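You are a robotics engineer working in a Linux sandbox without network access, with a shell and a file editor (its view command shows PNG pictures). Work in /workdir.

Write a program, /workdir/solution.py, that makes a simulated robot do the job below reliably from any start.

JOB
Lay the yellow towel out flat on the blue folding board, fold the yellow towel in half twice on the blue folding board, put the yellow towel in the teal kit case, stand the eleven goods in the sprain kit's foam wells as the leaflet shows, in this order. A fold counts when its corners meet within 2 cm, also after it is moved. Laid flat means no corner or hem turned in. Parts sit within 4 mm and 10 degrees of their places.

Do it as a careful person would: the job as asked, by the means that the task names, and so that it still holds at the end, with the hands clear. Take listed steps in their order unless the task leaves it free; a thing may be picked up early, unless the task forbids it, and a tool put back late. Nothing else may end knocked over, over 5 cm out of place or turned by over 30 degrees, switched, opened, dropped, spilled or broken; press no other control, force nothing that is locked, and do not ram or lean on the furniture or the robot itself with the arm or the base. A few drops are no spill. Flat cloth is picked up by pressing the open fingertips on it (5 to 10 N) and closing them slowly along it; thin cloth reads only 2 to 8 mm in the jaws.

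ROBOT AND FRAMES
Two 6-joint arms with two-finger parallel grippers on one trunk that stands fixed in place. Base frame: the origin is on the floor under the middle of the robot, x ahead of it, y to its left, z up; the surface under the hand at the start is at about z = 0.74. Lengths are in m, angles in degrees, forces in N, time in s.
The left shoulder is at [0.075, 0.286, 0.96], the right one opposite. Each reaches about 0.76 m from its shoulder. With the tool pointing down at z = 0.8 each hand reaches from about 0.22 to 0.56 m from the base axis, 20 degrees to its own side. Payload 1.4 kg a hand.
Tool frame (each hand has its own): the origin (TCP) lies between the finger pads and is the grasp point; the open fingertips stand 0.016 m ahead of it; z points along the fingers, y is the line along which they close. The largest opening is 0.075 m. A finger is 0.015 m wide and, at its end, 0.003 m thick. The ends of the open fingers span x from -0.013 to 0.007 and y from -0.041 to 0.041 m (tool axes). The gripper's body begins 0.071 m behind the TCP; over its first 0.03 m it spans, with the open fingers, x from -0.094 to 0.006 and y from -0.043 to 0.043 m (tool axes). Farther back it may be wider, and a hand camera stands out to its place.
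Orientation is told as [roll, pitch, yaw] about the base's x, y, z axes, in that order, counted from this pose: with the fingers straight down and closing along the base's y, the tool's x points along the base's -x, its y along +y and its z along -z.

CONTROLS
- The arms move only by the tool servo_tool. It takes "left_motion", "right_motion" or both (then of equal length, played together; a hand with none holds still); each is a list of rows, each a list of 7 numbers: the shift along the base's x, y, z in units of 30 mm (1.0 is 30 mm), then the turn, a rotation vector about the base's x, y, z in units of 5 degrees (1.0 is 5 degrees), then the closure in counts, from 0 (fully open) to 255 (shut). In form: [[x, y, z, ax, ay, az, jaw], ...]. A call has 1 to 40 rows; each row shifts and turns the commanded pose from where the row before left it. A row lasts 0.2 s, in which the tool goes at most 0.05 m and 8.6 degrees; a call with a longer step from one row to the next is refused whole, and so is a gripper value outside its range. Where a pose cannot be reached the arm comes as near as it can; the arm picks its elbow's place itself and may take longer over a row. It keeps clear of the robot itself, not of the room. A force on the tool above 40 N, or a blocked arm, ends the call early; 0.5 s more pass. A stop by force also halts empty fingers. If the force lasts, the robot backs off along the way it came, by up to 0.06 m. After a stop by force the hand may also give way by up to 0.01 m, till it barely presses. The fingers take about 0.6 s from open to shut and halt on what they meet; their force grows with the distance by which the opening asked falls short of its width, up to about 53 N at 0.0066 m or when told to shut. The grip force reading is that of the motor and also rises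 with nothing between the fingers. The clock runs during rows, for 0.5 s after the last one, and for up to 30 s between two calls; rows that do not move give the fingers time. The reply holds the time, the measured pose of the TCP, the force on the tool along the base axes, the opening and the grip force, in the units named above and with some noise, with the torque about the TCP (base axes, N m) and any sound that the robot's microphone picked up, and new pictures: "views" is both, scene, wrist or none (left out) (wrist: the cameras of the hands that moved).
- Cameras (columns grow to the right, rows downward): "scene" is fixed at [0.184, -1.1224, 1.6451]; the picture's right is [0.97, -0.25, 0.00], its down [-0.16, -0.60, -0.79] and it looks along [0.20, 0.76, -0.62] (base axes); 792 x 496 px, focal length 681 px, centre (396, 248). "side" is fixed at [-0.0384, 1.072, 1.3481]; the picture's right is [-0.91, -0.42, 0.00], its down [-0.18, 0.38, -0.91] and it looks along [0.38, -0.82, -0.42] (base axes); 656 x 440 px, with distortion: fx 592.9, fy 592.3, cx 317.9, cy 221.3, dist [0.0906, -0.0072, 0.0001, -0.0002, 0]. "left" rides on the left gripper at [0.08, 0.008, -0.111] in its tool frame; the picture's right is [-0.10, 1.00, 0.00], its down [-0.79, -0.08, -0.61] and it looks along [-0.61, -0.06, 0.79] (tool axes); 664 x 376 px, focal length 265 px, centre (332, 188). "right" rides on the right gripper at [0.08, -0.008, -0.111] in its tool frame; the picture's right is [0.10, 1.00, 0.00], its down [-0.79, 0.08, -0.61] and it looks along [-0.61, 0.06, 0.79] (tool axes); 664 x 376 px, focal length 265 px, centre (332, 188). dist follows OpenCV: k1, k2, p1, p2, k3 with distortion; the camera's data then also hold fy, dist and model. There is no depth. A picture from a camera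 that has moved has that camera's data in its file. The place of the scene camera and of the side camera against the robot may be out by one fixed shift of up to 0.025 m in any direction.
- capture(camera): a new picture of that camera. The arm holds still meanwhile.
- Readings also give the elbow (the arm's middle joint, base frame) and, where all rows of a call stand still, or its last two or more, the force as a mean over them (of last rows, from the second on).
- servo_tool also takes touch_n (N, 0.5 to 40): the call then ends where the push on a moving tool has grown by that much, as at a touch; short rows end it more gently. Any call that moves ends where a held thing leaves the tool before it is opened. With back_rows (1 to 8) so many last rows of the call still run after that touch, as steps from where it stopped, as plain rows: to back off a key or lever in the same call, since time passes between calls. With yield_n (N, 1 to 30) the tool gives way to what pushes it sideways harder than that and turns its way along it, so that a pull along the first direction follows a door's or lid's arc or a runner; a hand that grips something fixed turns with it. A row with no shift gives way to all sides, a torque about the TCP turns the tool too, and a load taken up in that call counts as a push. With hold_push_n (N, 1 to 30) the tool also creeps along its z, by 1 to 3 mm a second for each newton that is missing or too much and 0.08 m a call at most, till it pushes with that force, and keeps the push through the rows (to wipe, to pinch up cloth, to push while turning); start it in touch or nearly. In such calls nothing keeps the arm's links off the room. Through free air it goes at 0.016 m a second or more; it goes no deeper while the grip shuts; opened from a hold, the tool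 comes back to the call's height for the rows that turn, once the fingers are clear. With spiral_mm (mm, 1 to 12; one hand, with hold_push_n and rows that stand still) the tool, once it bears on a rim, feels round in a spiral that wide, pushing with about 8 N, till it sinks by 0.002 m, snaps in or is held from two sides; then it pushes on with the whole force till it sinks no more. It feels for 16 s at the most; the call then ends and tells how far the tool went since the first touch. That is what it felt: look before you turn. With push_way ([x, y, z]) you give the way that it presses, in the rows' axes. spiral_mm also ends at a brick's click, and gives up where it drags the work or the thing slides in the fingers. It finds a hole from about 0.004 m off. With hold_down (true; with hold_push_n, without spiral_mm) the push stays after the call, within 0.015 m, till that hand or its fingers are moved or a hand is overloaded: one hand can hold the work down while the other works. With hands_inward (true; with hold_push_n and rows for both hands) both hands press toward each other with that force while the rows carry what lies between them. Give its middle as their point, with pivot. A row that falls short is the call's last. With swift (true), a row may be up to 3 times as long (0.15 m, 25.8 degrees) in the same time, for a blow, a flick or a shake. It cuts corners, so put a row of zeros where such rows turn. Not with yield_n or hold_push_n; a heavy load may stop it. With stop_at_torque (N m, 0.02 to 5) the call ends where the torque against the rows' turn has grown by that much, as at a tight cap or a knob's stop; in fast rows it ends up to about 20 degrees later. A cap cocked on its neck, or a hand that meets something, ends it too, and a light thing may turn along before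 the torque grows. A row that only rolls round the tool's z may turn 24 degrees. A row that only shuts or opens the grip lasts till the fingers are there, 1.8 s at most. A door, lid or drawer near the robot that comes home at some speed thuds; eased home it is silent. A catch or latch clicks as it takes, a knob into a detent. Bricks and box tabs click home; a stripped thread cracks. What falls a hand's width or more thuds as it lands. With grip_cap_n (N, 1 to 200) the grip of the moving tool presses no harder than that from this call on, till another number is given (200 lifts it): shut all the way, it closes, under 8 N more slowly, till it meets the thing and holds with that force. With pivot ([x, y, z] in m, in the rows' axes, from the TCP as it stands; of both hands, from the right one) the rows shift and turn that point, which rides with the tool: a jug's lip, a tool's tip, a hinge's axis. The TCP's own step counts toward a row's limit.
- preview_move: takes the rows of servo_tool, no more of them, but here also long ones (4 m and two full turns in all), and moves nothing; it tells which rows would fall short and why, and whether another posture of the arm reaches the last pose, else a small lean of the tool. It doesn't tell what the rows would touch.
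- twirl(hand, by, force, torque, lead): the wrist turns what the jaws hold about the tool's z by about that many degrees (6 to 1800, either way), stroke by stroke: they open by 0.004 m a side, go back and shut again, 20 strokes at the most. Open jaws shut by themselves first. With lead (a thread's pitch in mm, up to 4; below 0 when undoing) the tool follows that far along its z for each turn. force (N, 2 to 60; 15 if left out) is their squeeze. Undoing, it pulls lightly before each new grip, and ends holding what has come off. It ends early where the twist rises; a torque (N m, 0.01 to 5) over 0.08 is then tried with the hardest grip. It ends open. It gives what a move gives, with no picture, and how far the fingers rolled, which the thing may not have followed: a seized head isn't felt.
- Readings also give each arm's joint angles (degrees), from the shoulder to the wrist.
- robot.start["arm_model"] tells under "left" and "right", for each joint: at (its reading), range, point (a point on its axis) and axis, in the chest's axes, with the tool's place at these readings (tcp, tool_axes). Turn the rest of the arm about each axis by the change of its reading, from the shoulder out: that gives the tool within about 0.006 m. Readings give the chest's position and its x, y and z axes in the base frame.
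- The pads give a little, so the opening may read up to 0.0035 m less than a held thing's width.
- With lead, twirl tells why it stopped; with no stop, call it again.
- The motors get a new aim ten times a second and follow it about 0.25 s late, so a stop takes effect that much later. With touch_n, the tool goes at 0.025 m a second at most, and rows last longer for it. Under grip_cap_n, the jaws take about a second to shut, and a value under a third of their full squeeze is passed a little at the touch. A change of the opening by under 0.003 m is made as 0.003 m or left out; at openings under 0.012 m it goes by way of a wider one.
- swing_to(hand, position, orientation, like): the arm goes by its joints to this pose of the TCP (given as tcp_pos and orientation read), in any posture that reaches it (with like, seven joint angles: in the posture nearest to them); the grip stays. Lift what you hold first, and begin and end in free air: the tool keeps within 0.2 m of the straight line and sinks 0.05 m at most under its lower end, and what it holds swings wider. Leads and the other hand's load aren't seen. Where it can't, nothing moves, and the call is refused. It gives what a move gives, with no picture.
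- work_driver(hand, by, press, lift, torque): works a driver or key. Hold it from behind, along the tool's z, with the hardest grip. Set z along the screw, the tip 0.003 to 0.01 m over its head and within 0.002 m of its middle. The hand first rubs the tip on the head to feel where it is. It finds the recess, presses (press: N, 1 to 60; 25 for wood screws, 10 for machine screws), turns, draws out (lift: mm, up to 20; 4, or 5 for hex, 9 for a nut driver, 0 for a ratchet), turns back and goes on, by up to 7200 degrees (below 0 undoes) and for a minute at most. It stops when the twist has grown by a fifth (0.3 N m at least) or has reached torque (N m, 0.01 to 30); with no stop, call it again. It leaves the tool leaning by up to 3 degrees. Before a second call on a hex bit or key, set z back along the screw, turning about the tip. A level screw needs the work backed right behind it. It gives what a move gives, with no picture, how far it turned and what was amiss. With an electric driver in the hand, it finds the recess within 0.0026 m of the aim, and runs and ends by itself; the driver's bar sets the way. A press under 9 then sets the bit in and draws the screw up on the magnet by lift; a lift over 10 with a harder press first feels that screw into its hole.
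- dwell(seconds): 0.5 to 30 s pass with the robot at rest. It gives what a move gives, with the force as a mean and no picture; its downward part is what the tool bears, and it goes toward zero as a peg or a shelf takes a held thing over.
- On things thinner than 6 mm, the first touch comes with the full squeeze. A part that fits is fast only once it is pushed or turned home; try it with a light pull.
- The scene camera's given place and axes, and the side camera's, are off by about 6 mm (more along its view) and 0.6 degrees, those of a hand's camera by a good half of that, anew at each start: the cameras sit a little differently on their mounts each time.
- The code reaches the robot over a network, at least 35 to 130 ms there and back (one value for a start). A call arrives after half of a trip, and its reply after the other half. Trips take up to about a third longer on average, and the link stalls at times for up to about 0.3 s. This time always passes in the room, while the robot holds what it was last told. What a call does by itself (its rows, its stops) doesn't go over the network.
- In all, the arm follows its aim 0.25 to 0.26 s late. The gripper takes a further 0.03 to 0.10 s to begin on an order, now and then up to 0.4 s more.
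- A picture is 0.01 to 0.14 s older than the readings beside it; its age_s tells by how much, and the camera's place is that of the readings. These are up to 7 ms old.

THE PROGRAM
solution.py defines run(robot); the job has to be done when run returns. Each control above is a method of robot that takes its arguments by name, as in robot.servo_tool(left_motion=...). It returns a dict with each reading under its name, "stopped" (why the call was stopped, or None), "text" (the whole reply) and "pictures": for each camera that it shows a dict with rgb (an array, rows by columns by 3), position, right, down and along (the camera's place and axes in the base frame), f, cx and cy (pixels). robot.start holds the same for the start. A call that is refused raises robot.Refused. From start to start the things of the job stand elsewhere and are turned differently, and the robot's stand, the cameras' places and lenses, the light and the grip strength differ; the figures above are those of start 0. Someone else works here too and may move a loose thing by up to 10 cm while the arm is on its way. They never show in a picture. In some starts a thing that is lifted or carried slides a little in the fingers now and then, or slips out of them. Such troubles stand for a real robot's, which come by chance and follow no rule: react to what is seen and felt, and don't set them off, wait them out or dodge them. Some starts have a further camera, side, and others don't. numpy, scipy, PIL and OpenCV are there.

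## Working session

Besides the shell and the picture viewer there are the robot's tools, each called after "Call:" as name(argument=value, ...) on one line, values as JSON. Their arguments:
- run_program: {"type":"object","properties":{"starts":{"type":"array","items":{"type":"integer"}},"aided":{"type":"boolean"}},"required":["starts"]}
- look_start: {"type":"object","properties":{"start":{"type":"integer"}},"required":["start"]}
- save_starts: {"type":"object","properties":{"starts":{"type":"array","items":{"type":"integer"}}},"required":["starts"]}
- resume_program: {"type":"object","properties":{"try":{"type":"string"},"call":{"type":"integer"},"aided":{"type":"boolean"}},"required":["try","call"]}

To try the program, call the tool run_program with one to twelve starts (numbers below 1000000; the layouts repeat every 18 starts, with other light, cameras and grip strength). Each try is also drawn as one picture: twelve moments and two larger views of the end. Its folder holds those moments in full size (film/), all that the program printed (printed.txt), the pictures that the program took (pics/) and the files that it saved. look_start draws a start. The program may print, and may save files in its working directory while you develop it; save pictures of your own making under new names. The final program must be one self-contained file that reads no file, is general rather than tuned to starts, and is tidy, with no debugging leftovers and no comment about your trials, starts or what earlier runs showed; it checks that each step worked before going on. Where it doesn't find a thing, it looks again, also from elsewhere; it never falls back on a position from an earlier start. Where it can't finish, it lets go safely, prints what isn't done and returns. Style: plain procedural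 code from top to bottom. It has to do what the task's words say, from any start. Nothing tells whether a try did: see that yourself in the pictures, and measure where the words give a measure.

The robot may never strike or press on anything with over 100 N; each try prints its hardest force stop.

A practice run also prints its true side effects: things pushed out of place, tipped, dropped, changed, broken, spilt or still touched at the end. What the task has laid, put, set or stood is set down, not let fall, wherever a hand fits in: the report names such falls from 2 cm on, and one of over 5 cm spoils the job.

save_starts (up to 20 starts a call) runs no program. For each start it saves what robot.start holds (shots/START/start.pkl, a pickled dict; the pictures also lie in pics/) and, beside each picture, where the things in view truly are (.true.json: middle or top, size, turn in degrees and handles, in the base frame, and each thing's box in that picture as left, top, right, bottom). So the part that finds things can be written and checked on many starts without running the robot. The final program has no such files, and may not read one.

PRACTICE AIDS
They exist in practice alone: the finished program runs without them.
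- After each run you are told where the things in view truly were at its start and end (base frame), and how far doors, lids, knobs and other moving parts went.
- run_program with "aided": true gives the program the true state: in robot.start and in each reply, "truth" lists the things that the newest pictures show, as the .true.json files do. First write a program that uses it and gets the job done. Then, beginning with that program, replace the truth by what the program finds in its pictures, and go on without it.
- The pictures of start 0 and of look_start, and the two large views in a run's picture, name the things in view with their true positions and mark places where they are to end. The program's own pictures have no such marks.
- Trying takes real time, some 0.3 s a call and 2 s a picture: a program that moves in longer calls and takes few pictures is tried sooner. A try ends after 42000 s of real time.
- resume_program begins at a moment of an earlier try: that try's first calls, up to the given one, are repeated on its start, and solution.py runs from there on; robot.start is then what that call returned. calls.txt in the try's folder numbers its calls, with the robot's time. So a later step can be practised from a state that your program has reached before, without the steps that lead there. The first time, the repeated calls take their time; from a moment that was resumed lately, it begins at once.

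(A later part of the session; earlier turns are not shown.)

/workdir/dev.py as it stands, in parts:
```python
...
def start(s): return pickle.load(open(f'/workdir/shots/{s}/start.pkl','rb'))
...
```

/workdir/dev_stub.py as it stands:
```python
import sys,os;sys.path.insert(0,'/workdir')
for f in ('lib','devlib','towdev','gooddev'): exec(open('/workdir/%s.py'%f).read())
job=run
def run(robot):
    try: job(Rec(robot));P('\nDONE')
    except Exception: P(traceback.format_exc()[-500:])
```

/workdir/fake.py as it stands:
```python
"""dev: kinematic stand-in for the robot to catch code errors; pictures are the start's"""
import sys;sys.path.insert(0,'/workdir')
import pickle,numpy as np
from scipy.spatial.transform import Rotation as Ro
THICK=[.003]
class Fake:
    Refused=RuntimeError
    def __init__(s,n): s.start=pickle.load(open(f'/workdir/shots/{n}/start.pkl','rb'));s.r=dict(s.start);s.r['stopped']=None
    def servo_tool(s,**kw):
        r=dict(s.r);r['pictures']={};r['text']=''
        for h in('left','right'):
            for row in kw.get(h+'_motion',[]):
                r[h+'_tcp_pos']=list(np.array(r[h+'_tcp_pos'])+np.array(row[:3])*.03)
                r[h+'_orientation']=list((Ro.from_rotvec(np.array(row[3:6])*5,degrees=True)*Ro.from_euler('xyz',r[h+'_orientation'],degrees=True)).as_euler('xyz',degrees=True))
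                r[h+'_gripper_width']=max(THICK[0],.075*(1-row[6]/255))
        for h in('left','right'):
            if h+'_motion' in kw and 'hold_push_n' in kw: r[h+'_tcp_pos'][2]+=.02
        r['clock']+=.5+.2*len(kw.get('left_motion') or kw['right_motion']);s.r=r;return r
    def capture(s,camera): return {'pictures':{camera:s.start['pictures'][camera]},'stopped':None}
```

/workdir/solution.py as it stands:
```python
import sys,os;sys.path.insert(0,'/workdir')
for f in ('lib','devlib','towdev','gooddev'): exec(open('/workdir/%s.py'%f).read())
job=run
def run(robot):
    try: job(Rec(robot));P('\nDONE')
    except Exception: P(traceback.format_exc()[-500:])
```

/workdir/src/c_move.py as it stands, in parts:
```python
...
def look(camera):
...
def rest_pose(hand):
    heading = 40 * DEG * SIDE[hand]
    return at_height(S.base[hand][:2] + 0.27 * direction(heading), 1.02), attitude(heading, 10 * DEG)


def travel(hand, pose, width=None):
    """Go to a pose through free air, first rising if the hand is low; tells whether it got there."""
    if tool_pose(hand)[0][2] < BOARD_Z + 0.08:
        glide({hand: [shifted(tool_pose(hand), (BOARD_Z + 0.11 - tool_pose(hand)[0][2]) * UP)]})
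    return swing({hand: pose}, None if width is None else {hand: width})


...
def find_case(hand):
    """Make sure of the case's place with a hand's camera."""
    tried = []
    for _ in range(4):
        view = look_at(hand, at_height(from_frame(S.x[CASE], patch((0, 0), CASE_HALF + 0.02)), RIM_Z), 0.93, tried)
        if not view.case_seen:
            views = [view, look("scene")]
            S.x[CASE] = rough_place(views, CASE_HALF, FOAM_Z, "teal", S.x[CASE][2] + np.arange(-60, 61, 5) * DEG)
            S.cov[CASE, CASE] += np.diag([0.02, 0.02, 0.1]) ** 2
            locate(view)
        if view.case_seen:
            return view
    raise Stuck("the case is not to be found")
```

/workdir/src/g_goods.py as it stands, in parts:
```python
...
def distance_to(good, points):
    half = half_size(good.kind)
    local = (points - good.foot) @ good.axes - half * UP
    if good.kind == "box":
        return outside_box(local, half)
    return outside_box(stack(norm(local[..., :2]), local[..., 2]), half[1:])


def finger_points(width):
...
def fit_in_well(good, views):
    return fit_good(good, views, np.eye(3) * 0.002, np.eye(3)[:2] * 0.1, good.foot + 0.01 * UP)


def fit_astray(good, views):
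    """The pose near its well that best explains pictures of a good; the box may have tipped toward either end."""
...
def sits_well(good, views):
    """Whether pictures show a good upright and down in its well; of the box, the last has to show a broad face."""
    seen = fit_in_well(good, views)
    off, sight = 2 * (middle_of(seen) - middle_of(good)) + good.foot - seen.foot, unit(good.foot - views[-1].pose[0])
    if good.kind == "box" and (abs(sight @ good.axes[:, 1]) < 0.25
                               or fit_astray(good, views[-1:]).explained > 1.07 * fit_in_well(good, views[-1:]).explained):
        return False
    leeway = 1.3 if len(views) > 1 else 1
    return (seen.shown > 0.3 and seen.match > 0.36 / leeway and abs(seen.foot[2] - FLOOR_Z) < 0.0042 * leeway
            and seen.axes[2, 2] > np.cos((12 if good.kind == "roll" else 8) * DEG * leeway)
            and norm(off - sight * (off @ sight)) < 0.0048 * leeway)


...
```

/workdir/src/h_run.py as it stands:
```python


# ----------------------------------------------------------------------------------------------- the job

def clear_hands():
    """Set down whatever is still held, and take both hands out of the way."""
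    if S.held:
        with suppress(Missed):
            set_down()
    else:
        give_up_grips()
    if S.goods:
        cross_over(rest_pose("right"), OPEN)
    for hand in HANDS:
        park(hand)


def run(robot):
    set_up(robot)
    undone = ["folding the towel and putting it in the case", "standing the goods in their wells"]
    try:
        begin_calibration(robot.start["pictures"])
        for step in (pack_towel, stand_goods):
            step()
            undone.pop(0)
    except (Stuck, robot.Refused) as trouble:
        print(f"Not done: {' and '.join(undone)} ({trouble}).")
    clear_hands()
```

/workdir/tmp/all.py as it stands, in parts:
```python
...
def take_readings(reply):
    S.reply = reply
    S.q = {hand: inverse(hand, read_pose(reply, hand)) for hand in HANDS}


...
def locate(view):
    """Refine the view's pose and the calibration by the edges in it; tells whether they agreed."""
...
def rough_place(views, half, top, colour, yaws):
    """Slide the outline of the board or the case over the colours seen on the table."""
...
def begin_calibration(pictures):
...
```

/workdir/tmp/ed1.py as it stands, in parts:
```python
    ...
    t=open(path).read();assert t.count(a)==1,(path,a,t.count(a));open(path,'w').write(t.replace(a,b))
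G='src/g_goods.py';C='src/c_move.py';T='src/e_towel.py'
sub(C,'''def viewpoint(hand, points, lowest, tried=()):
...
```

```bash
cd /workdir; grep -n "exec(compile" tmp/dryg.py | cut -c1-300; sed -i "0,/S=M\['S'\]/s//S=M['S'];M['give_under']=lambda h,p:np.zeros(3)/" tmp/dryg.py; timeout 550 python3 tmp/dryg.py 3 4 2>&1 | cut -c1-170 | tail -32
```

```text
6:    M={'__name__':'m'};exec(compile(open('/workdir/solution.py').read(),'solution.py','exec'),M);S=M['S']

0ban t-32 c1.1 g6 #13 see [-21,-5,0]0/0 w42 |10 ? |11 ? |11 ? in =>  ok  ? t60 r0 
1ban* t29 c2.2 g11 #33 see [-21,-5,0]0/0 w42 |11 ? 
1ban t-27 c0.6 g14 #45 see ? w42 |11 ? |11 ? in =>  ok  ? t106 r0 
2jar t-14 c0.2 g18 #60 see [-21,-5,0]0/0 w39 |11 ? |10 ? in =>  ok  ? t131 r0 
3can t-22 c0.4 g22 #75 see [-21,-5,0]0/0 w35 |11 ? |11 ? in =>  ok  ? t154 r0 
4rol t-25 c0.8 g26 #90 see [-21,-5,0]0/0 w42 |11 ? |11 ? in =>  ok  ? t178 r0 
5rol t-19 c0.6 g30 #105 see [-21,-5,0]0/0 w42 |11 ? |11 ? in =>  ok +1 ? t207 r0 
6box t-22 c0.6 g35 #122 see [-21,-5,0]0/0 w22 |11 ? |11 ? in =>  ok  ? t230 r0 
7via t-14 c0.3 g39 #137 see [-21,-5,0]0/0 w16 |11 ? |11 ? in =>  ok  ? t258 r0 
8via t-12 c0.2 g43 #152 see [-21,-5,0]0/0 w16 |11 ? |10 ? in =>  ok  ? t287 r0 
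9via t-14 c0.2 g47 #167 see [-21,-5,0]0/0 w16 |11 ? |11 ? in =>  ok +1 ? t314 r0 
10via t-17 c0.5 g52 #184 see [-21,-5,0]0/0 w16 |10 ? |11 ? |11 ? in =>  ok +1 ? t350 r0 
DONE
 23.645932912826538

0ban t-22 c0.4 g5 #11 see ? w42 |11 ? |11 ? in =>  ok  ? t35 r0 
1ban t-17 c0.3 g9 #26 see ? w42 |11 ? |11 ? in =>  ok  ? t61 r0 
2jar t-19 c0.4 g13 #41 see ? w39 |11 ? |11 ? in =>  ok  ? t85 r0 
3can t-14 c0.2 g17 #56 see ? w35 |10 ? |11 ? |11 ? in =>  ok  ? t114 r0 
4rol t-4 c0.4 g22 #76 see ? w42 |11 ? |11NOFIT ? in =>  ok +1 ? t152 r0 
5rol t-22 c0.7 g27 #94 see ? w42 |11 ? |11 ? in =>  ok  ? t179 r0 
6box* t2 c0.3 g31 #109 see ? w22 |11 ? 
6box t-22 c0.6 g34 #121 see ? w22 |11 ? |11 ? in =>  ok +2 ? t231 r0 
7via t-14 c0.3 g40 #140 see ? w16 |11 ? |11 ? in =>  ok  ? t257 r0 
8via t-12 c0.2 g44 #155 NEW44 bandage [240,-358] ? m0.80 NEW44 bandage [323,-294] ? m0.80 NEW44 can [362,-462] ? m0.80 NEW44 box [249,-317] ? m0.80 NEW44 vial [333,-411] 
9via t-32 c1.0 g48 #170 see ? w16 |11 ? |11 ? in =>  ok  ? t309 r0 
10via t-35 c1.3 g52 #185 see ? w16 |11 ? |11 ? in =>  ok  ? t334 r0 => rol ok +1 ? t340 r0 => box ok +1 ? t343 r0 => via ok +1 ? t345 r0 
DONE
 20.118240356445312
```

```bash
cd /workdir; python3 - <<'E'
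p='src/c_move.py';s=open(p).read()
old='''            views = [view, look("scene")]
            S.x[CASE] = rough_place(views, CASE_HALF, FOAM_Z, "teal", S.x[CASE][2] + np.arange(-60, 61, 5) * DEG)
            S.cov[CASE, CASE] += np.diag([0.02, 0.02, 0.1]) ** 2
            locate(view)
'''
new='''            with suppress(Stuck):
                yaws = S.x[CASE][2] + np.arange(-60, 61, 5) * DEG
                S.x[CASE] = rough_place([view, look("scene")], CASE_HALF, FOAM_Z, "teal", yaws)
                S.cov[CASE, CASE] += np.diag([0.02, 0.02, 0.1]) ** 2
                locate(view)
'''
assert old in s;open(p,'w').write(s.replace(old,new))
p='src/h_run.py';s=open(p).read()
old='''def clear_hands():'''
new='''def find_board_and_case():
    """Begin with the first pictures, or else with new ones for which the hands have moved aside."""
    try:
        begin_calibration(S.robot.start["pictures"])
    except Stuck:
        for hand in HANDS:
            travel(hand, rest_pose(hand), OPEN)
        take_readings(S.robot.dwell(seconds=1))
        begin_calibration({camera: S.robot.capture(camera=camera)["pictures"][camera] for camera in PART})


def clear_hands():'''
s=s.replace(old,new).replace('''        begin_calibration(robot.start["pictures"])
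        for step''','''        find_board_and_case()
        for step''')
open(p,'w').write(s)
E
cat src/h_run.py; timeout 300 python3 tmp/dry.py 5 | cut -c1-300; cat src/*.py > solution.py; python3 -c "
import ast,sys
s=open('solution.py').read();t=ast.parse(s)
import builtins
names={n.id for n in ast.walk(t) if isinstance(n,ast.Name) and isinstance(n.ctx,ast.Load)}
defs={n.name for n in ast.walk(t) if isinstance(n,(ast.FunctionDef,ast.ClassDef))}|{n.id for n in ast.walk(t) if isinstance(n,ast.Name) and isinstance(n.ctx,ast.Store)}|{a.arg for n in ast.walk(t) if isinstance(n,ast.arguments) for a in n.args+n.kwonlyargs+[x for x in (n.vararg,n.kwarg) if x]}|{(a.asname or a.name) for n in ast.walk(t) if isinstance(n,(ast.Import,ast.ImportFrom)) for a in n.names}|set(dir(builtins))
print('undefined',names-defs)
top={n.name for n in t.body if isinstance(n,(ast.FunctionDef,ast.ClassDef))}|{x.id for n in t.body if isinstance(n,ast.Assign) for x in ast.walk(n) if isinstance(x,ast.Name) and isinstance(x.ctx,ast.Store)}|{(a.asname or a.name) for n in t.body if isinstance(n,(ast.Import,ast.ImportFrom)) for a in n.names}
print('unused',top-names)
print('long',[i+1 for i,l in enumerate(s.split('\n')) if len(l)>122], len(s.split('\n')))
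"
```

```text
# ----------------------------------------------------------------------------------------------- the job

def find_board_and_case():
    """Begin with the first pictures, or else with new ones for which the hands have moved aside."""
    try:
        begin_calibration(S.robot.start["pictures"])
    except Stuck:
        for hand in HANDS:
            travel(hand, rest_pose(hand), OPEN)
        take_readings(S.robot.dwell(seconds=1))
        begin_calibration({camera: S.robot.capture(camera=camera)["pictures"][camera] for camera in PART})


def clear_hands():
    """Set down whatever is still held, and take both hands out of the way."""
    if S.held:
        with suppress(Missed):
            set_down()
    else:
        give_up_grips()
    if S.goods:
        cross_over(rest_pose("right"), OPEN)
    for hand in HANDS:
        park(hand)


def run(robot):
    set_up(robot)
    undone = ["folding the towel and putting it in the case", "standing the goods in their wells"]
    try:
        find_board_and_case()
        for step in (pack_towel, stand_goods):
            step()
            undone.pop(0)
    except (Stuck, robot.Refused) as trouble:
        print(f"Not done: {' and '.join(undone)} ({trouble}).")
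    clear_hands()
5 247 11 [L1 t7 [tail t9 [apex t5 [L1 t9t5 [L1 t9t5 [L2 t21 [L4 t13 [bay DONE 
undefined {'trouble'}
unused {'least_squares'}
long [2405] 2494
```

```bash
cd /workdir; sed -i '/^from scipy.optimize import least_squares/d' src/a_core.py; python3 - <<'E'
p='src/g_goods.py';s=open(p).read()
old='''    if good.kind == "box" and (abs(sight @ good.axes[:, 1]) < 0.25
                               or fit_astray(good, views[-1:]).explained > 1.07 * fit_in_well(good, views[-1:]).explained):
        return False
'''
new='''    if good.kind == "box":
        last, edge_on = views[-1:], abs(sight @ good.axes[:, 1]) < 0.25
        if edge_on or fit_astray(good, last).explained > 1.07 * fit_in_well(good, last).explained:
            return False
'''
assert old in s;open(p,'w').write(s.replace(old,new))
E
cp dev_stub.py solution.py; timeout 550 python3 tmp/dryg.py 6 2>&1 | cut -c1-120 | tail -8; cat src/*.py > solution.py; cp -r src tmp/src_030; python3 -c "exec(open('solution.py').read());print('ok')"; grep -n "open(\|pickle\|truth" solution.py
```

```text
5rol t-32 c1.3 g23 #82 see [14,-16,0]0/0 w42 |11 ? |11 ? in =>  ok  ? t155 r0 
6box t-32 c1.4 g27 #97 see [22,7,0]0/0 w22 |11 ? |11 ? in =>  ok  ? t183 r0 
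7via t-27 c0.7 g31 #112 see [16,-1,0]0/0 w16 |11 ? |11 ? in =>  ok  ? t204 r0 
8via t-25 c0.6 g35 #127 see [21,1,0]0/0 w16 |11 ? |11 ? in =>  ok  ? t225 r0 
9via t-22 c0.4 g39 #142 see ? w16 |11 ? |11 ? in =>  ok  ? t251 r0 
10via t-19 c0.5 g43 #157 see [18,-8,0]0/0 w16 |11 ? |11 ? in =>  ok  ? t275 r0 => ban ok +1 ? t283 r0 => jar ok +1 ? t28
DONE
 18.842031955718994
ok
```

Call:
run_program(starts=[100,101,102,103,104,105,106,107,108,109,110,111], aided=false)

```text
start 100: the program ran to its end; ended at 664 s after 319 calls; force stops 0; side effects: none; picture: runs/031_start100/film.png
truly, at the start (base frame, m): yellow towel middle [0.434, 0.375, 0.764], its own corners [[0.446, 0.458, 0.749], [0.378, 0.359, 0.748], [0.427, 0.231, 0.765], [0.513, 0.412, 0.75]], 40% lying open; blue folding board top [0.455, 0.35, 0.746], turned -90.0 degrees; teal kit case top [0.391, 0.009, 0.744], turned -92.0 degrees; teal kit case middle [0.453, 0.007, 0.752], turned -92.0 degrees; beige crepe bandage middle [0.329, -0.176, 0.765], turned -111.0 degrees; beige crepe bandage middle [0.737, -0.314, 0.765], turned -101.0 degrees; blue spray can middle [0.495, -0.386, 0.785], turned 24.0 degrees; green balm jar middle [0.537, -0.314, 0.76], turned -156.0 degrees; white strapping roll middle [0.42, -0.219, 0.752], turned -122.0 degrees; white strapping roll middle [0.343, -0.346, 0.752], turned 118.0 degrees; red plaster box middle [0.573, -0.155, 0.767], turned -109.0 degrees; pink saline vial middle [0.486, -0.174, 0.766], turned -161.0 degrees; pink saline vial middle [0.58, -0.253, 0.766], turned -77.0 degrees; pink saline vial middle [0.398, -0.281, 0.766], turned -13.0 degrees; pink saline vial middle [0.597, -0.301, 0.766], turned 36.0 degrees
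truly, at the end (base frame, m): yellow towel middle [0.385, 0.014, 0.757], its own corners [[0.456, 0.079, 0.762], [0.464, 0.065, 0.77], [0.457, 0.076, 0.747], [0.455, 0.077, 0.755]], 26% lying open; teal kit case top [0.39, 0.009, 0.744], turned -92.0 degrees; teal kit case middle [0.453, 0.006, 0.752], turned -92.0 degrees; beige crepe bandage middle [0.59, 0.081, 0.769], turned -113.0 degrees; beige crepe bandage middle [0.589, 0.028, 0.769], turned -105.0 degrees; blue spray can middle [0.587, -0.026, 0.789], turned 20.0 degrees; green balm jar middle [0.583, -0.078, 0.764], turned -160.0 degrees; white strapping roll middle [0.531, 0.083, 0.756], turned -124.0 degrees; white strapping roll middle [0.528, 0.03, 0.756], turned 114.0 degrees; red plaster box middle [0.527, -0.015, 0.771], turned -92.0 degrees; pink saline vial middle [0.511, -0.084, 0.77], turned -163.0 degrees; pink saline vial middle [0.512, -0.053, 0.77], turned -80.0 degrees; pink saline vial middle [0.542, -0.055, 0.77], turned -15.0 degrees; pink saline vial middle [0.541, -0.085, 0.77], turned 50.0 degrees

start 101: the program ran to its end; ended at 1673 s after 717 calls; force stops 0; side effects: none; picture: runs/031_start101/film.png
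truly, at the start (base frame, m): yellow towel middle [0.378, 0.362, 0.763], its own corners [[0.383, 0.45, 0.749], [0.322, 0.344, 0.748], [0.375, 0.213, 0.773], [0.442, 0.389, 0.749]], 41% lying open; blue folding board top [0.355, 0.3, 0.746], turned -90.0 degrees; teal kit case top [0.261, -0.03, 0.744], turned -92.0 degrees; teal kit case middle [0.324, -0.032, 0.752], turned -92.0 degrees; beige crepe bandage middle [0.218, -0.318, 0.765], turned 152.0 degrees; beige crepe bandage middle [0.558, -0.207, 0.765], turned -103.0 degrees; blue spray can middle [0.54, -0.282, 0.785], turned -133.0 degrees; green balm jar middle [0.22, -0.4, 0.76], turned -111.0 degrees; white strapping roll middle [0.323, -0.216, 0.752], turned 178.0 degrees; white strapping roll middle [0.356, -0.347, 0.752], turned 10.0 degrees; red plaster box middle [0.404, -0.249, 0.767], turned 78.0 degrees; pink saline vial middle [0.274, -0.325, 0.766], turned 89.0 degrees; pink saline vial middle [0.556, -0.356, 0.766], turned -94.0 degrees; pink saline vial middle [0.424, -0.206, 0.766], turned 92.0 degrees; pink saline vial middle [0.482, -0.22, 0.766], turned 152.0 degrees; leaflet middle [0.73, 0.003, 0.873], turned -91.0 degrees
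truly, at the end (base frame, m): yellow towel middle [0.258, -0.03, 0.756], its own corners [[0.326, 0.043, 0.762], [0.316, 0.032, 0.771], [0.321, 0.04, 0.747], [0.326, 0.044, 0.756]], 26% lying open; blue folding board top [0.355, 0.3, 0.746], turned -90.0 degrees; teal kit case top [0.261, -0.03, 0.744], turned -92.0 degrees; teal kit case middle [0.324, -0.033, 0.752], turned -92.0 degrees; beige crepe bandage middle [0.46, -0.012, 0.769], turned 119.0 degrees; beige crepe bandage middle [0.462, 0.041, 0.769], turned -60.0 degrees; blue spray can middle [0.458, -0.065, 0.789], turned -138.0 degrees; green balm jar middle [0.455, -0.118, 0.764], turned -129.0 degrees; white strapping roll middle [0.402, 0.043, 0.756], turned 177.0 degrees; white strapping roll middle [0.4, -0.01, 0.756], turned 7.0 degrees; red plaster box middle [0.399, -0.052, 0.771], turned 88.0 degrees; pink saline vial middle [0.382, -0.124, 0.77], turned 42.0 degrees; pink saline vial middle [0.383, -0.092, 0.77], turned -96.0 degrees; pink saline vial middle [0.413, -0.092, 0.77], turned 91.0 degrees; pink saline vial middle [0.411, -0.123, 0.77], turned 151.0 degrees

start 102: the program ran to its end; ended at 1036 s after 481 calls; force stops 0; side effects: none; picture: runs/031_start102/film.png
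truly, at the start (base frame, m): yellow towel middle [0.428, 0.218, 0.764], its own corners [[0.422, 0.303, 0.749], [0.379, 0.187, 0.749], [0.433, 0.085, 0.76], [0.487, 0.28, 0.749]], 34% lying open; blue folding board top [0.405, 0.25, 0.746], turned -90.0 degrees; teal kit case top [0.353, -0.082, 0.744], turned -95.0 degrees; teal kit case middle [0.415, -0.088, 0.752], turned -95.0 degrees; beige crepe bandage middle [0.273, -0.335, 0.765], turned -30.0 degrees; beige crepe bandage middle [0.363, -0.347, 0.765], turned 2.0 degrees; blue spray can middle [0.586, -0.354, 0.785], turned 73.0 degrees; green balm jar middle [0.376, -0.271, 0.76], turned -166.0 degrees; white strapping roll middle [0.415, -0.428, 0.752], turned 14.0 degrees; white strapping roll middle [0.439, -0.278, 0.752], turned -84.0 degrees; red plaster box middle [0.281, -0.455, 0.767], turned 29.0 degrees; pink saline vial middle [0.497, -0.301, 0.766], turned 160.0 degrees; pink saline vial middle [0.64, -0.319, 0.766], turned 159.0 degrees; pink saline vial middle [0.27, -0.277, 0.766], turned 96.0 degrees; pink saline vial middle [0.491, -0.255, 0.766], turned -85.0 degrees
truly, at the end (base frame, m): yellow towel middle [0.347, -0.079, 0.757], its own corners [[0.417, -0.016, 0.748], [0.414, -0.01, 0.756], [0.418, -0.007, 0.762], [0.416, -0.019, 0.769]], 26% lying open; teal kit case top [0.352, -0.082, 0.744], turned -95.0 degrees; teal kit case middle [0.415, -0.088, 0.752], turned -95.0 degrees; beige crepe bandage middle [0.551, -0.074, 0.769], turned -151.0 degrees; beige crepe bandage middle [0.555, -0.021, 0.769], turned -5.0 degrees; blue spray can middle [0.547, -0.128, 0.789], turned 68.0 degrees; green balm jar middle [0.543, -0.18, 0.764], turned -172.0 degrees; white strapping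 roll middle [0.496, -0.017, 0.756], turned 8.0 degrees; white strapping roll middle [0.492, -0.07, 0.756], turned -89.0 degrees; red plaster box middle [0.488, -0.112, 0.771], turned 85.0 degrees; pink saline vial middle [0.471, -0.151, 0.77], turned 155.0 degrees; pink saline vial middle [0.468, -0.182, 0.77], turned 161.0 degrees; pink saline vial middle [0.5, -0.152, 0.77], turned 91.0 degrees; pink saline vial middle [0.497, -0.183, 0.77], turned -90.0 degrees

start 103: the program ran to its end; ended at 751 s after 306 calls; force stops 0; side effects: none; picture: runs/031_start103/film.png
truly, at the start (base frame, m): yellow towel middle [0.4, 0.268, 0.766], its own corners [[0.416, 0.35, 0.749], [0.349, 0.249, 0.748], [0.385, 0.146, 0.749], [0.476, 0.313, 0.75]], 37% lying open; blue folding board top [0.455, 0.25, 0.746], turned -90.0 degrees; teal kit case top [0.381, -0.102, 0.744], turned -87.0 degrees; teal kit case middle [0.443, -0.098, 0.752], turned -87.0 degrees; beige crepe bandage middle [0.428, -0.355, 0.765], turned 169.0 degrees; beige crepe bandage middle [0.336, -0.297, 0.765], turned -94.0 degrees; blue spray can middle [0.56, -0.351, 0.785], turned -151.0 degrees; green balm jar middle [0.295, -0.361, 0.76], turned -105.0 degrees; white strapping roll middle [0.42, -0.268, 0.752], turned -110.0 degrees; white strapping roll middle [0.518, -0.463, 0.752], turned -44.0 degrees; red plaster box middle [0.773, -0.393, 0.767], turned -15.0 degrees; pink saline vial middle [0.548, -0.252, 0.766], turned -74.0 degrees; pink saline vial middle [0.411, -0.426, 0.766], turned 146.0 degrees; pink saline vial middle [0.64, -0.323, 0.766], turned 37.0 degrees; pink saline vial middle [0.476, -0.298, 0.766], turned -127.0 degrees
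truly, at the end (base frame, m): yellow towel middle [0.383, -0.098, 0.757], its own corners [[0.445, -0.025, 0.753], [0.448, -0.026, 0.759], [0.45, -0.036, 0.769], [0.447, -0.027, 0.747]], 26% lying open; blue folding board top [0.455, 0.25, 0.746], turned -90.0 degrees; teal kit case top [0.381, -0.102, 0.744], turned -87.0 degrees; teal kit case middle [0.443, -0.098, 0.752], turned -87.0 degrees; beige crepe bandage middle [0.573, -0.012, 0.769], turned 171.0 degrees; beige crepe bandage middle [0.576, -0.064, 0.769], turned -92.0 degrees; blue spray can middle [0.58, -0.119, 0.789], turned -147.0 degrees; green balm jar middle [0.582, -0.171, 0.764], turned -146.0 degrees; white strapping roll middle [0.516, -0.066, 0.756], turned -108.0 degrees; white strapping roll middle [0.515, -0.017, 0.756], turned -30.0 degrees; red plaster box middle [0.775, -0.388, 0.767], turned -15.0 degrees; pink saline vial middle [0.548, -0.252, 0.766], turned -74.0 degrees; pink saline vial middle [0.411, -0.426, 0.766], turned 146.0 degrees; pink saline vial middle [0.617, -0.319, 0.748], turned 83.0 degrees; pink saline vial middle [0.476, -0.298, 0.766], turned -127.0 degrees
Not done: standing the goods in their wells (there is no way to take the box).

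start 104: the program ran to its end; ended at 621 s after 307 calls; force stops 0; side effects: none; picture: runs/031_start104/film.png
truly, at the start (base frame, m): yellow towel middle [0.513, 0.331, 0.762], its own corners [[0.508, 0.418, 0.749], [0.456, 0.305, 0.749], [0.606, 0.186, 0.749], [0.596, 0.384, 0.749]], 47% lying open; blue folding board top [0.455, 0.3, 0.746], turned -90.0 degrees; teal kit case top [0.396, -0.038, 0.744], turned -100.0 degrees; teal kit case middle [0.458, -0.049, 0.752], turned -100.0 degrees; beige crepe bandage middle [0.277, -0.23, 0.765], turned -90.0 degrees; beige crepe bandage middle [0.544, -0.308, 0.765], turned 160.0 degrees; blue spray can middle [0.62, -0.284, 0.785], turned -47.0 degrees; green balm jar middle [0.439, -0.439, 0.76], turned 28.0 degrees; white strapping roll middle [0.468, -0.23, 0.752], turned -80.0 degrees; white strapping roll middle [0.325, -0.32, 0.752], turned -125.0 degrees; red plaster box middle [0.531, -0.378, 0.767], turned 97.0 degrees; pink saline vial middle [0.553, -0.232, 0.766], turned 160.0 degrees; pink saline vial middle [0.364, -0.221, 0.766], turned -22.0 degrees; pink saline vial middle [0.415, -0.216, 0.766], turned -179.0 degrees; pink saline vial middle [0.476, -0.292, 0.766], turned 101.0 degrees
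truly, at the end (base frame, m): yellow towel middle [0.389, -0.038, 0.757], its own corners [[0.458, 0.03, 0.766], [0.464, 0.027, 0.754], [0.461, 0.026, 0.748], [0.456, 0.016, 0.77]], 26% lying open; blue folding board top [0.455, 0.3, 0.746], turned -90.0 degrees; teal kit case top [0.396, -0.038, 0.744], turned -100.0 degrees; teal kit case middle [0.458, -0.049, 0.752], turned -100.0 degrees; beige crepe bandage middle [0.604, 0.006, 0.769], turned -131.0 degrees; beige crepe bandage middle [0.594, -0.046, 0.769], turned 148.0 degrees; blue spray can middle [0.585, -0.098, 0.789], turned -27.0 degrees; green balm jar middle [0.576, -0.15, 0.764], turned 16.0 degrees; white strapping roll middle [0.536, -0.036, 0.756], turned -61.0 degrees; white strapping roll middle [0.546, 0.016, 0.756], turned -135.0 degrees; red plaster box middle [0.529, -0.081, 0.771], turned 80.0 degrees; pink saline vial middle [0.503, -0.147, 0.77], turned 151.0 degrees; pink saline vial middle [0.509, -0.116, 0.77], turned -32.0 degrees; pink saline vial middle [0.532, -0.15, 0.77], turned 172.0 degrees; pink saline vial middle [0.538, -0.12, 0.77], turned 91.0 degrees

start 105: the program ran to its end; ended at 763 s after 348 calls; force stops 0; side effects: none; picture: runs/031_start105/film.png
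truly, at the start (base frame, m): yellow towel middle [0.308, 0.282, 0.765], its own corners [[0.291, 0.38, 0.749], [0.263, 0.255, 0.749], [0.355, 0.172, 0.763], [0.352, 0.377, 0.749]], 36% lying open; blue folding board top [0.355, 0.3, 0.746], turned -90.0 degrees; teal kit case top [0.306, -0.038, 0.744], turned -89.0 degrees; teal kit case middle [0.369, -0.037, 0.752], turned -89.0 degrees; beige crepe bandage middle [0.45, -0.248, 0.765], turned 81.0 degrees; beige crepe bandage middle [0.236, -0.427, 0.765], turned 3.0 degrees; blue spray can middle [0.673, -0.307, 0.785], turned 80.0 degrees; green balm jar middle [0.31, -0.366, 0.76], turned 15.0 degrees; white strapping roll middle [0.592, -0.328, 0.752], turned -39.0 degrees; white strapping roll middle [0.309, -0.287, 0.752], turned 47.0 degrees; red plaster box middle [0.568, -0.234, 0.767], turned -89.0 degrees; pink saline vial middle [0.398, -0.203, 0.766], turned -97.0 degrees; pink saline vial middle [0.467, -0.367, 0.766], turned 115.0 degrees; pink saline vial middle [0.373, -0.437, 0.766], turned 175.0 degrees; pink saline vial middle [0.186, -0.257, 0.766], turned -180.0 degrees; leaflet middle [0.694, 0.048, 0.873], turned -82.0 degrees
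truly, at the end (base frame, m): yellow towel middle [0.307, -0.034, 0.757], its own corners [[0.372, 0.034, 0.753], [0.371, 0.04, 0.759], [0.372, 0.028, 0.766], [0.377, 0.032, 0.747]], 25% lying open; blue folding board top [0.355, 0.3, 0.746], turned -90.0 degrees; teal kit case top [0.306, -0.038, 0.744], turned -89.0 degrees; teal kit case middle [0.369, -0.037, 0.752], turned -89.0 degrees; beige crepe bandage middle [0.503, 0.045, 0.769], turned 81.0 degrees; beige crepe bandage middle [0.503, -0.008, 0.769], turned 26.0 degrees; blue spray can middle [0.504, -0.063, 0.789], turned 82.0 degrees; green balm jar middle [0.504, -0.113, 0.764], turned 16.0 degrees; white strapping roll middle [0.444, -0.011, 0.756], turned -74.0 degrees; white strapping roll middle [0.442, 0.042, 0.756], turned 49.0 degrees; red plaster box middle [0.445, -0.054, 0.771], turned -89.0 degrees; pink saline vial middle [0.46, -0.092, 0.77], turned -97.0 degrees; pink saline vial middle [0.461, -0.123, 0.77], turned 116.0 degrees; pink saline vial middle [0.431, -0.093, 0.77], turned 176.0 degrees; pink saline vial middle [0.431, -0.125, 0.77], turned -179.0 degrees

start 106: the program ran to its end; ended at 723 s after 339 calls; force stops 0; side effects: none; picture: runs/031_start106/film.png
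truly, at the start (base frame, m): yellow towel middle [0.397, 0.237, 0.763], its own corners [[0.407, 0.323, 0.749], [0.342, 0.221, 0.749], [0.408, 0.085, 0.749], [0.474, 0.287, 0.75]], 42% lying open; blue folding board top [0.405, 0.25, 0.746], turned -90.0 degrees; teal kit case top [0.325, -0.089, 0.744], turned -92.0 degrees; teal kit case middle [0.388, -0.091, 0.752], turned -92.0 degrees; beige crepe bandage middle [0.426, -0.268, 0.765], turned -81.0 degrees; beige crepe bandage middle [0.485, -0.353, 0.765], turned -47.0 degrees; blue spray can middle [0.642, -0.359, 0.785], turned 17.0 degrees; green balm jar middle [0.577, -0.416, 0.76], turned 86.0 degrees; white strapping roll middle [0.413, -0.35, 0.752], turned -8.0 degrees; white strapping roll middle [0.289, -0.347, 0.752], turned 167.0 degrees; red plaster box middle [0.545, -0.248, 0.767], turned -96.0 degrees; pink saline vial middle [0.282, -0.282, 0.766], turned -154.0 degrees; pink saline vial middle [0.616, -0.149, 0.766], turned 131.0 degrees; pink saline vial middle [0.349, -0.273, 0.766], turned 45.0 degrees; pink saline vial middle [0.617, -0.281, 0.766], turned 70.0 degrees
truly, at the end (base frame, m): yellow towel middle [0.324, -0.077, 0.756], its own corners [[0.384, 0.0, 0.753], [0.389, -0.002, 0.757], [0.386, -0.017, 0.773], [0.386, -0.005, 0.747]], 26% lying open; blue folding board top [0.405, 0.25, 0.746], turned -90.0 degrees; teal kit case top [0.325, -0.089, 0.744], turned -92.0 degrees; teal kit case middle [0.388, -0.091, 0.752], turned -92.0 degrees; beige crepe bandage middle [0.523, -0.069, 0.769], turned -85.0 degrees; beige crepe bandage middle [0.526, -0.015, 0.769], turned -50.0 degrees; blue spray can middle [0.522, -0.123, 0.789], turned 23.0 degrees; green balm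 jar middle [0.521, -0.173, 0.764], turned 90.0 degrees; white strapping roll middle [0.465, -0.014, 0.756], turned -10.0 degrees; white strapping roll middle [0.465, -0.067, 0.756], turned 177.0 degrees; red plaster box middle [0.462, -0.112, 0.771], turned -92.0 degrees; pink saline vial middle [0.476, -0.151, 0.77], turned -156.0 degrees; pink saline vial middle [0.446, -0.182, 0.77], turned 123.0 degrees; pink saline vial middle [0.475, -0.181, 0.77], turned 43.0 degrees; pink saline vial middle [0.448, -0.15, 0.77], turned 69.0 degrees

start 107: the program ran to its end; ended at 2037 s after 864 calls; force stops 0; side effects: none; picture: runs/031_start107/film.png
truly, at the start (base frame, m): yellow towel middle [0.34, 0.33, 0.766], its own corners [[0.332, 0.404, 0.749], [0.307, 0.3, 0.749], [0.39, 0.175, 0.749], [0.413, 0.412, 0.75]], 38% lying open; blue folding board top [0.405, 0.35, 0.746], turned -90.0 degrees; teal kit case top [0.341, -0.005, 0.744], turned -89.0 degrees; teal kit case middle [0.404, -0.004, 0.752], turned -89.0 degrees; beige crepe bandage middle [0.228, -0.195, 0.765], turned 74.0 degrees; beige crepe bandage middle [0.303, -0.193, 0.765], turned -131.0 degrees; blue spray can middle [0.564, -0.184, 0.785], turned 8.0 degrees; green balm jar middle [0.534, -0.273, 0.76], turned 87.0 degrees; white strapping roll middle [0.671, -0.23, 0.752], turned -92.0 degrees; white strapping roll middle [0.421, -0.177, 0.752], turned -133.0 degrees; red plaster box middle [0.428, -0.257, 0.767], turned 80.0 degrees; pink saline vial middle [0.313, -0.285, 0.766], turned -39.0 degrees; pink saline vial middle [0.593, -0.305, 0.766], turned 1.0 degrees; pink saline vial middle [0.613, -0.059, 0.766], turned 134.0 degrees; pink saline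 vial middle [0.353, -0.295, 0.766], turned -141.0 degrees
truly, at the end (base frame, m): yellow towel middle [0.338, -0.009, 0.757], its own corners [[0.405, 0.058, 0.754], [0.403, 0.068, 0.761], [0.402, 0.056, 0.771], [0.405, 0.053, 0.747]], 26% lying open; blue folding board top [0.405, 0.35, 0.746], turned -90.0 degrees; teal kit case top [0.341, -0.005, 0.744], turned -89.0 degrees; teal kit case middle [0.404, -0.004, 0.752], turned -89.0 degrees; beige crepe bandage middle [0.538, 0.025, 0.769], turned 13.0 degrees; beige crepe bandage middle [0.537, 0.077, 0.769], turned -146.0 degrees; blue spray can middle [0.539, -0.03, 0.789], turned 7.0 degrees; green balm jar middle [0.539, -0.081, 0.764], turned 86.0 degrees; white strapping roll middle [0.479, 0.024, 0.756], turned -50.0 degrees; white strapping roll middle [0.478, 0.076, 0.756], turned -134.0 degrees; red plaster box middle [0.479, -0.02, 0.771], turned 90.0 degrees; pink saline vial middle [0.495, -0.09, 0.77], turned 75.0 degrees; pink saline vial middle [0.495, -0.059, 0.77], turned 84.0 degrees; pink saline vial middle [0.467, -0.092, 0.77], turned 98.0 degrees; pink saline vial middle [0.466, -0.061, 0.77], turned -140.0 degrees

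start 108: the program ran to its end; ended at 1266 s after 571 calls; force stops 0; side effects: none; picture: runs/031_start108/film.png
truly, at the start (base frame, m): yellow towel middle [0.484, 0.161, 0.764], its own corners [[0.491, 0.249, 0.749], [0.431, 0.143, 0.748], [0.468, 0.025, 0.749], [0.57, 0.229, 0.75]], 35% lying open; blue folding board top [0.455, 0.2, 0.746], turned -90.0 degrees; teal kit case top [0.385, -0.151, 0.744], turned -89.0 degrees; teal kit case middle [0.447, -0.149, 0.752], turned -89.0 degrees; beige crepe bandage middle [0.335, -0.411, 0.765], turned -124.0 degrees; beige crepe bandage middle [0.637, -0.318, 0.765], turned -33.0 degrees; blue spray can middle [0.465, -0.419, 0.785], turned 43.0 degrees; green balm jar middle [0.61, -0.478, 0.76], turned 62.0 degrees; white strapping roll middle [0.647, -0.413, 0.752], turned 93.0 degrees; white strapping roll middle [0.44, -0.511, 0.752], turned 53.0 degrees; red plaster box middle [0.462, -0.343, 0.767], turned -37.0 degrees; pink saline vial middle [0.474, -0.294, 0.766], turned -7.0 degrees; pink saline vial middle [0.349, -0.358, 0.766], turned -178.0 degrees; pink saline vial middle [0.577, -0.366, 0.766], turned 151.0 degrees; pink saline vial middle [0.313, -0.471, 0.766], turned 5.0 degrees
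truly, at the end (base frame, m): yellow towel middle [0.386, -0.15, 0.757], its own corners [[0.454, -0.084, 0.747], [0.452, -0.089, 0.765], [0.446, -0.078, 0.764], [0.451, -0.076, 0.752]], 26% lying open; blue folding board top [0.455, 0.2, 0.746], turned -90.0 degrees; teal kit case top [0.385, -0.151, 0.744], turned -89.0 degrees; teal kit case middle [0.447, -0.149, 0.752], turned -89.0 degrees; beige crepe bandage middle [0.581, -0.068, 0.769], turned -118.0 degrees; beige crepe bandage middle [0.582, -0.119, 0.769], turned 21.0 degrees; blue spray can middle [0.583, -0.174, 0.789], turned 43.0 degrees; green balm jar middle [0.585, -0.224, 0.764], turned 70.0 degrees; white strapping roll middle [0.521, -0.121, 0.756], turned 155.0 degrees; white strapping roll middle [0.52, -0.069, 0.756], turned 55.0 degrees; red plaster box middle [0.524, -0.165, 0.771], turned -90.0 degrees; pink saline vial middle [0.51, -0.206, 0.77], turned -5.0 degrees; pink saline vial middle [0.54, -0.205, 0.77], turned -175.0 degrees; pink saline vial middle [0.511, -0.236, 0.77], turned 177.0 degrees; pink saline vial middle [0.541, -0.236, 0.77], turned 6.0 degrees

start 109: the program ran to its end; ended at 885 s after 379 calls; force stops 0; side effects: none; picture: runs/031_start109/film.png
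truly, at the start (base frame, m): yellow towel middle [0.399, 0.265, 0.766], its own corners [[0.364, 0.347, 0.749], [0.363, 0.227, 0.75], [0.472, 0.271, 0.754], [0.417, 0.357, 0.749]], 38% lying open; blue folding board top [0.405, 0.25, 0.746], turned -90.0 degrees; teal kit case top [0.328, -0.118, 0.744], turned -83.0 degrees; teal kit case middle [0.39, -0.111, 0.752], turned -83.0 degrees; beige crepe bandage middle [0.376, -0.329, 0.765], turned 164.0 degrees; beige crepe bandage middle [0.446, -0.394, 0.765], turned -107.0 degrees; blue spray can middle [0.242, -0.299, 0.785], turned 178.0 degrees; green balm jar middle [0.326, -0.433, 0.76], turned 59.0 degrees; white strapping roll middle [0.495, -0.287, 0.752], turned 64.0 degrees; white strapping roll middle [0.246, -0.373, 0.752], turned -144.0 degrees; red plaster box middle [0.629, -0.352, 0.767], turned 67.0 degrees; pink saline vial middle [0.619, -0.125, 0.766], turned -108.0 degrees; pink saline vial middle [0.704, -0.347, 0.766], turned -109.0 degrees; pink saline vial middle [0.548, -0.377, 0.766], turned 77.0 degrees; pink saline vial middle [0.604, -0.246, 0.766], turned -39.0 degrees
truly, at the end (base frame, m): yellow towel middle [0.326, -0.117, 0.757], its own corners [[0.394, -0.053, 0.767], [0.386, -0.04, 0.764], [0.384, -0.041, 0.751], [0.389, -0.045, 0.747]], 26% lying open; blue folding board top [0.405, 0.25, 0.746], turned -90.0 degrees; teal kit case top [0.328, -0.118, 0.744], turned -83.0 degrees; teal kit case middle [0.39, -0.111, 0.752], turned -83.0 degrees; beige crepe bandage middle [0.521, -0.069, 0.769], turned 173.0 degrees; beige crepe bandage middle [0.514, -0.016, 0.769], turned -102.0 degrees; blue spray can middle [0.528, -0.123, 0.789], turned -95.0 degrees; green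 balm jar middle [0.533, -0.175, 0.764], turned 65.0 degrees; white strapping roll middle [0.457, -0.026, 0.756], turned 80.0 degrees; white strapping roll middle [0.462, -0.078, 0.756], turned -99.0 degrees; red plaster box middle [0.469, -0.121, 0.771], turned 98.0 degrees; pink saline vial middle [0.457, -0.161, 0.77], turned -116.0 degrees; pink saline vial middle [0.461, -0.193, 0.77], turned -85.0 degrees; pink saline vial middle [0.487, -0.157, 0.77], turned 151.0 degrees; pink saline vial middle [0.49, -0.187, 0.77], turned 51.0 degrees

start 110: the program ran to its end; ended at 887 s after 400 calls; force stops 0; side effects: none; picture: runs/031_start110/film.png
truly, at the start (base frame, m): yellow towel middle [0.408, 0.326, 0.767], its own corners [[0.359, 0.409, 0.749], [0.38, 0.289, 0.749], [0.486, 0.227, 0.749], [0.434, 0.409, 0.749]], 35% lying open; blue folding board top [0.455, 0.35, 0.746], turned -90.0 degrees; teal kit case top [0.376, 0.015, 0.744], turned -95.0 degrees; teal kit case middle [0.439, 0.009, 0.752], turned -95.0 degrees; beige crepe bandage middle [0.456, -0.177, 0.765], turned 105.0 degrees; beige crepe bandage middle [0.367, -0.161, 0.765], turned -7.0 degrees; blue spray can middle [0.51, -0.264, 0.785], turned -132.0 degrees; green balm jar middle [0.635, -0.343, 0.76], turned 33.0 degrees; white strapping roll middle [0.593, -0.239, 0.752], turned 39.0 degrees; white strapping roll middle [0.457, -0.386, 0.752], turned 90.0 degrees; red plaster box middle [0.597, -0.166, 0.767], turned 72.0 degrees; pink saline vial middle [0.264, -0.191, 0.766], turned 137.0 degrees; pink saline vial middle [0.38, -0.24, 0.766], turned 103.0 degrees; pink saline vial middle [0.313, -0.164, 0.766], turned 104.0 degrees; pink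 saline vial middle [0.417, -0.301, 0.766], turned 24.0 degrees
truly, at the end (base frame, m): yellow towel middle [0.376, 0.017, 0.757], its own corners [[0.45, 0.08, 0.747], [0.45, 0.083, 0.752], [0.45, 0.084, 0.758], [0.438, 0.077, 0.767]], 26% lying open; blue folding board top [0.455, 0.35, 0.746], turned -90.0 degrees; teal kit case top [0.376, 0.014, 0.744], turned -95.0 degrees; teal kit case middle [0.438, 0.009, 0.752], turned -95.0 degrees; beige crepe bandage middle [0.579, 0.077, 0.769], turned 99.0 degrees; beige crepe bandage middle [0.574, 0.024, 0.769], turned -5.0 degrees; blue spray can middle [0.569, -0.029, 0.789], turned -138.0 degrees; green balm jar middle [0.566, -0.081, 0.764], turned 26.0 degrees; white strapping roll middle [0.519, 0.082, 0.756], turned 33.0 degrees; white strapping roll middle [0.515, 0.029, 0.756], turned 88.0 degrees; red plaster box middle [0.511, -0.014, 0.771], turned 84.0 degrees; pink saline vial middle [0.492, -0.084, 0.77], turned 81.0 degrees; pink saline vial middle [0.523, -0.055, 0.77], turned 99.0 degrees; pink saline vial middle [0.521, -0.085, 0.77], turned 100.0 degrees; pink saline vial middle [0.495, -0.053, 0.77], turned 20.0 degrees

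start 111: the program ran to its end; ended at 1007 s after 453 calls; force stops 0; side effects: none; picture: runs/031_start111/film.png
truly, at the start (base frame, m): yellow towel middle [0.337, 0.341, 0.763], its own corners [[0.314, 0.432, 0.749], [0.291, 0.312, 0.748], [0.392, 0.185, 0.749], [0.41, 0.408, 0.749]], 43% lying open; blue folding board top [0.355, 0.35, 0.746], turned -90.0 degrees; teal kit case top [0.257, 0.024, 0.744], turned -89.0 degrees; teal kit case middle [0.319, 0.025, 0.752], turned -89.0 degrees; beige crepe bandage middle [0.177, -0.277, 0.765], turned 18.0 degrees; beige crepe bandage middle [0.466, -0.339, 0.765], turned 82.0 degrees; blue spray can middle [0.368, -0.284, 0.785], turned -136.0 degrees; green balm jar middle [0.306, -0.375, 0.76], turned -137.0 degrees; white strapping roll middle [0.456, -0.27, 0.752], turned 60.0 degrees; white strapping roll middle [0.324, -0.145, 0.752], turned 154.0 degrees; red plaster box middle [0.433, -0.204, 0.767], turned -81.0 degrees; pink saline vial middle [0.319, -0.212, 0.766], turned 92.0 degrees; pink saline vial middle [0.515, -0.24, 0.766], turned 150.0 degrees; pink saline vial middle [0.556, -0.28, 0.766], turned -105.0 degrees; pink saline vial middle [0.399, -0.372, 0.766], turned -7.0 degrees
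truly, at the end (base frame, m): yellow towel middle [0.264, 0.026, 0.756], its own corners [[0.332, 0.083, 0.773], [0.326, 0.096, 0.747], [0.327, 0.098, 0.755], [0.332, 0.099, 0.763]], 26% lying open; blue folding board top [0.355, 0.35, 0.746], turned -90.0 degrees; teal kit case top [0.257, 0.024, 0.744], turned -89.0 degrees; teal kit case middle [0.319, 0.025, 0.752], turned -89.0 degrees; beige crepe bandage middle [0.453, 0.054, 0.769], turned 12.0 degrees; beige crepe bandage middle [0.452, 0.107, 0.769], turned 82.0 degrees; blue spray can middle [0.454, 0.001, 0.789], turned -135.0 degrees; green balm jar middle [0.454, -0.052, 0.764], turned -136.0 degrees; white strapping roll middle [0.395, 0.106, 0.756], turned 60.0 degrees; white strapping roll middle [0.393, 0.051, 0.756], turned 156.0 degrees; red plaster box middle [0.395, 0.009, 0.771], turned -88.0 degrees; pink saline vial middle [0.41, -0.029, 0.77], turned 93.0 degrees; pink saline vial middle [0.383, -0.062, 0.77], turned 152.0 degrees; pink saline vial middle [0.382, -0.031, 0.77], turned -103.0 degrees; pink saline vial middle [0.411, -0.06, 0.77], turned -6.0 degrees
```

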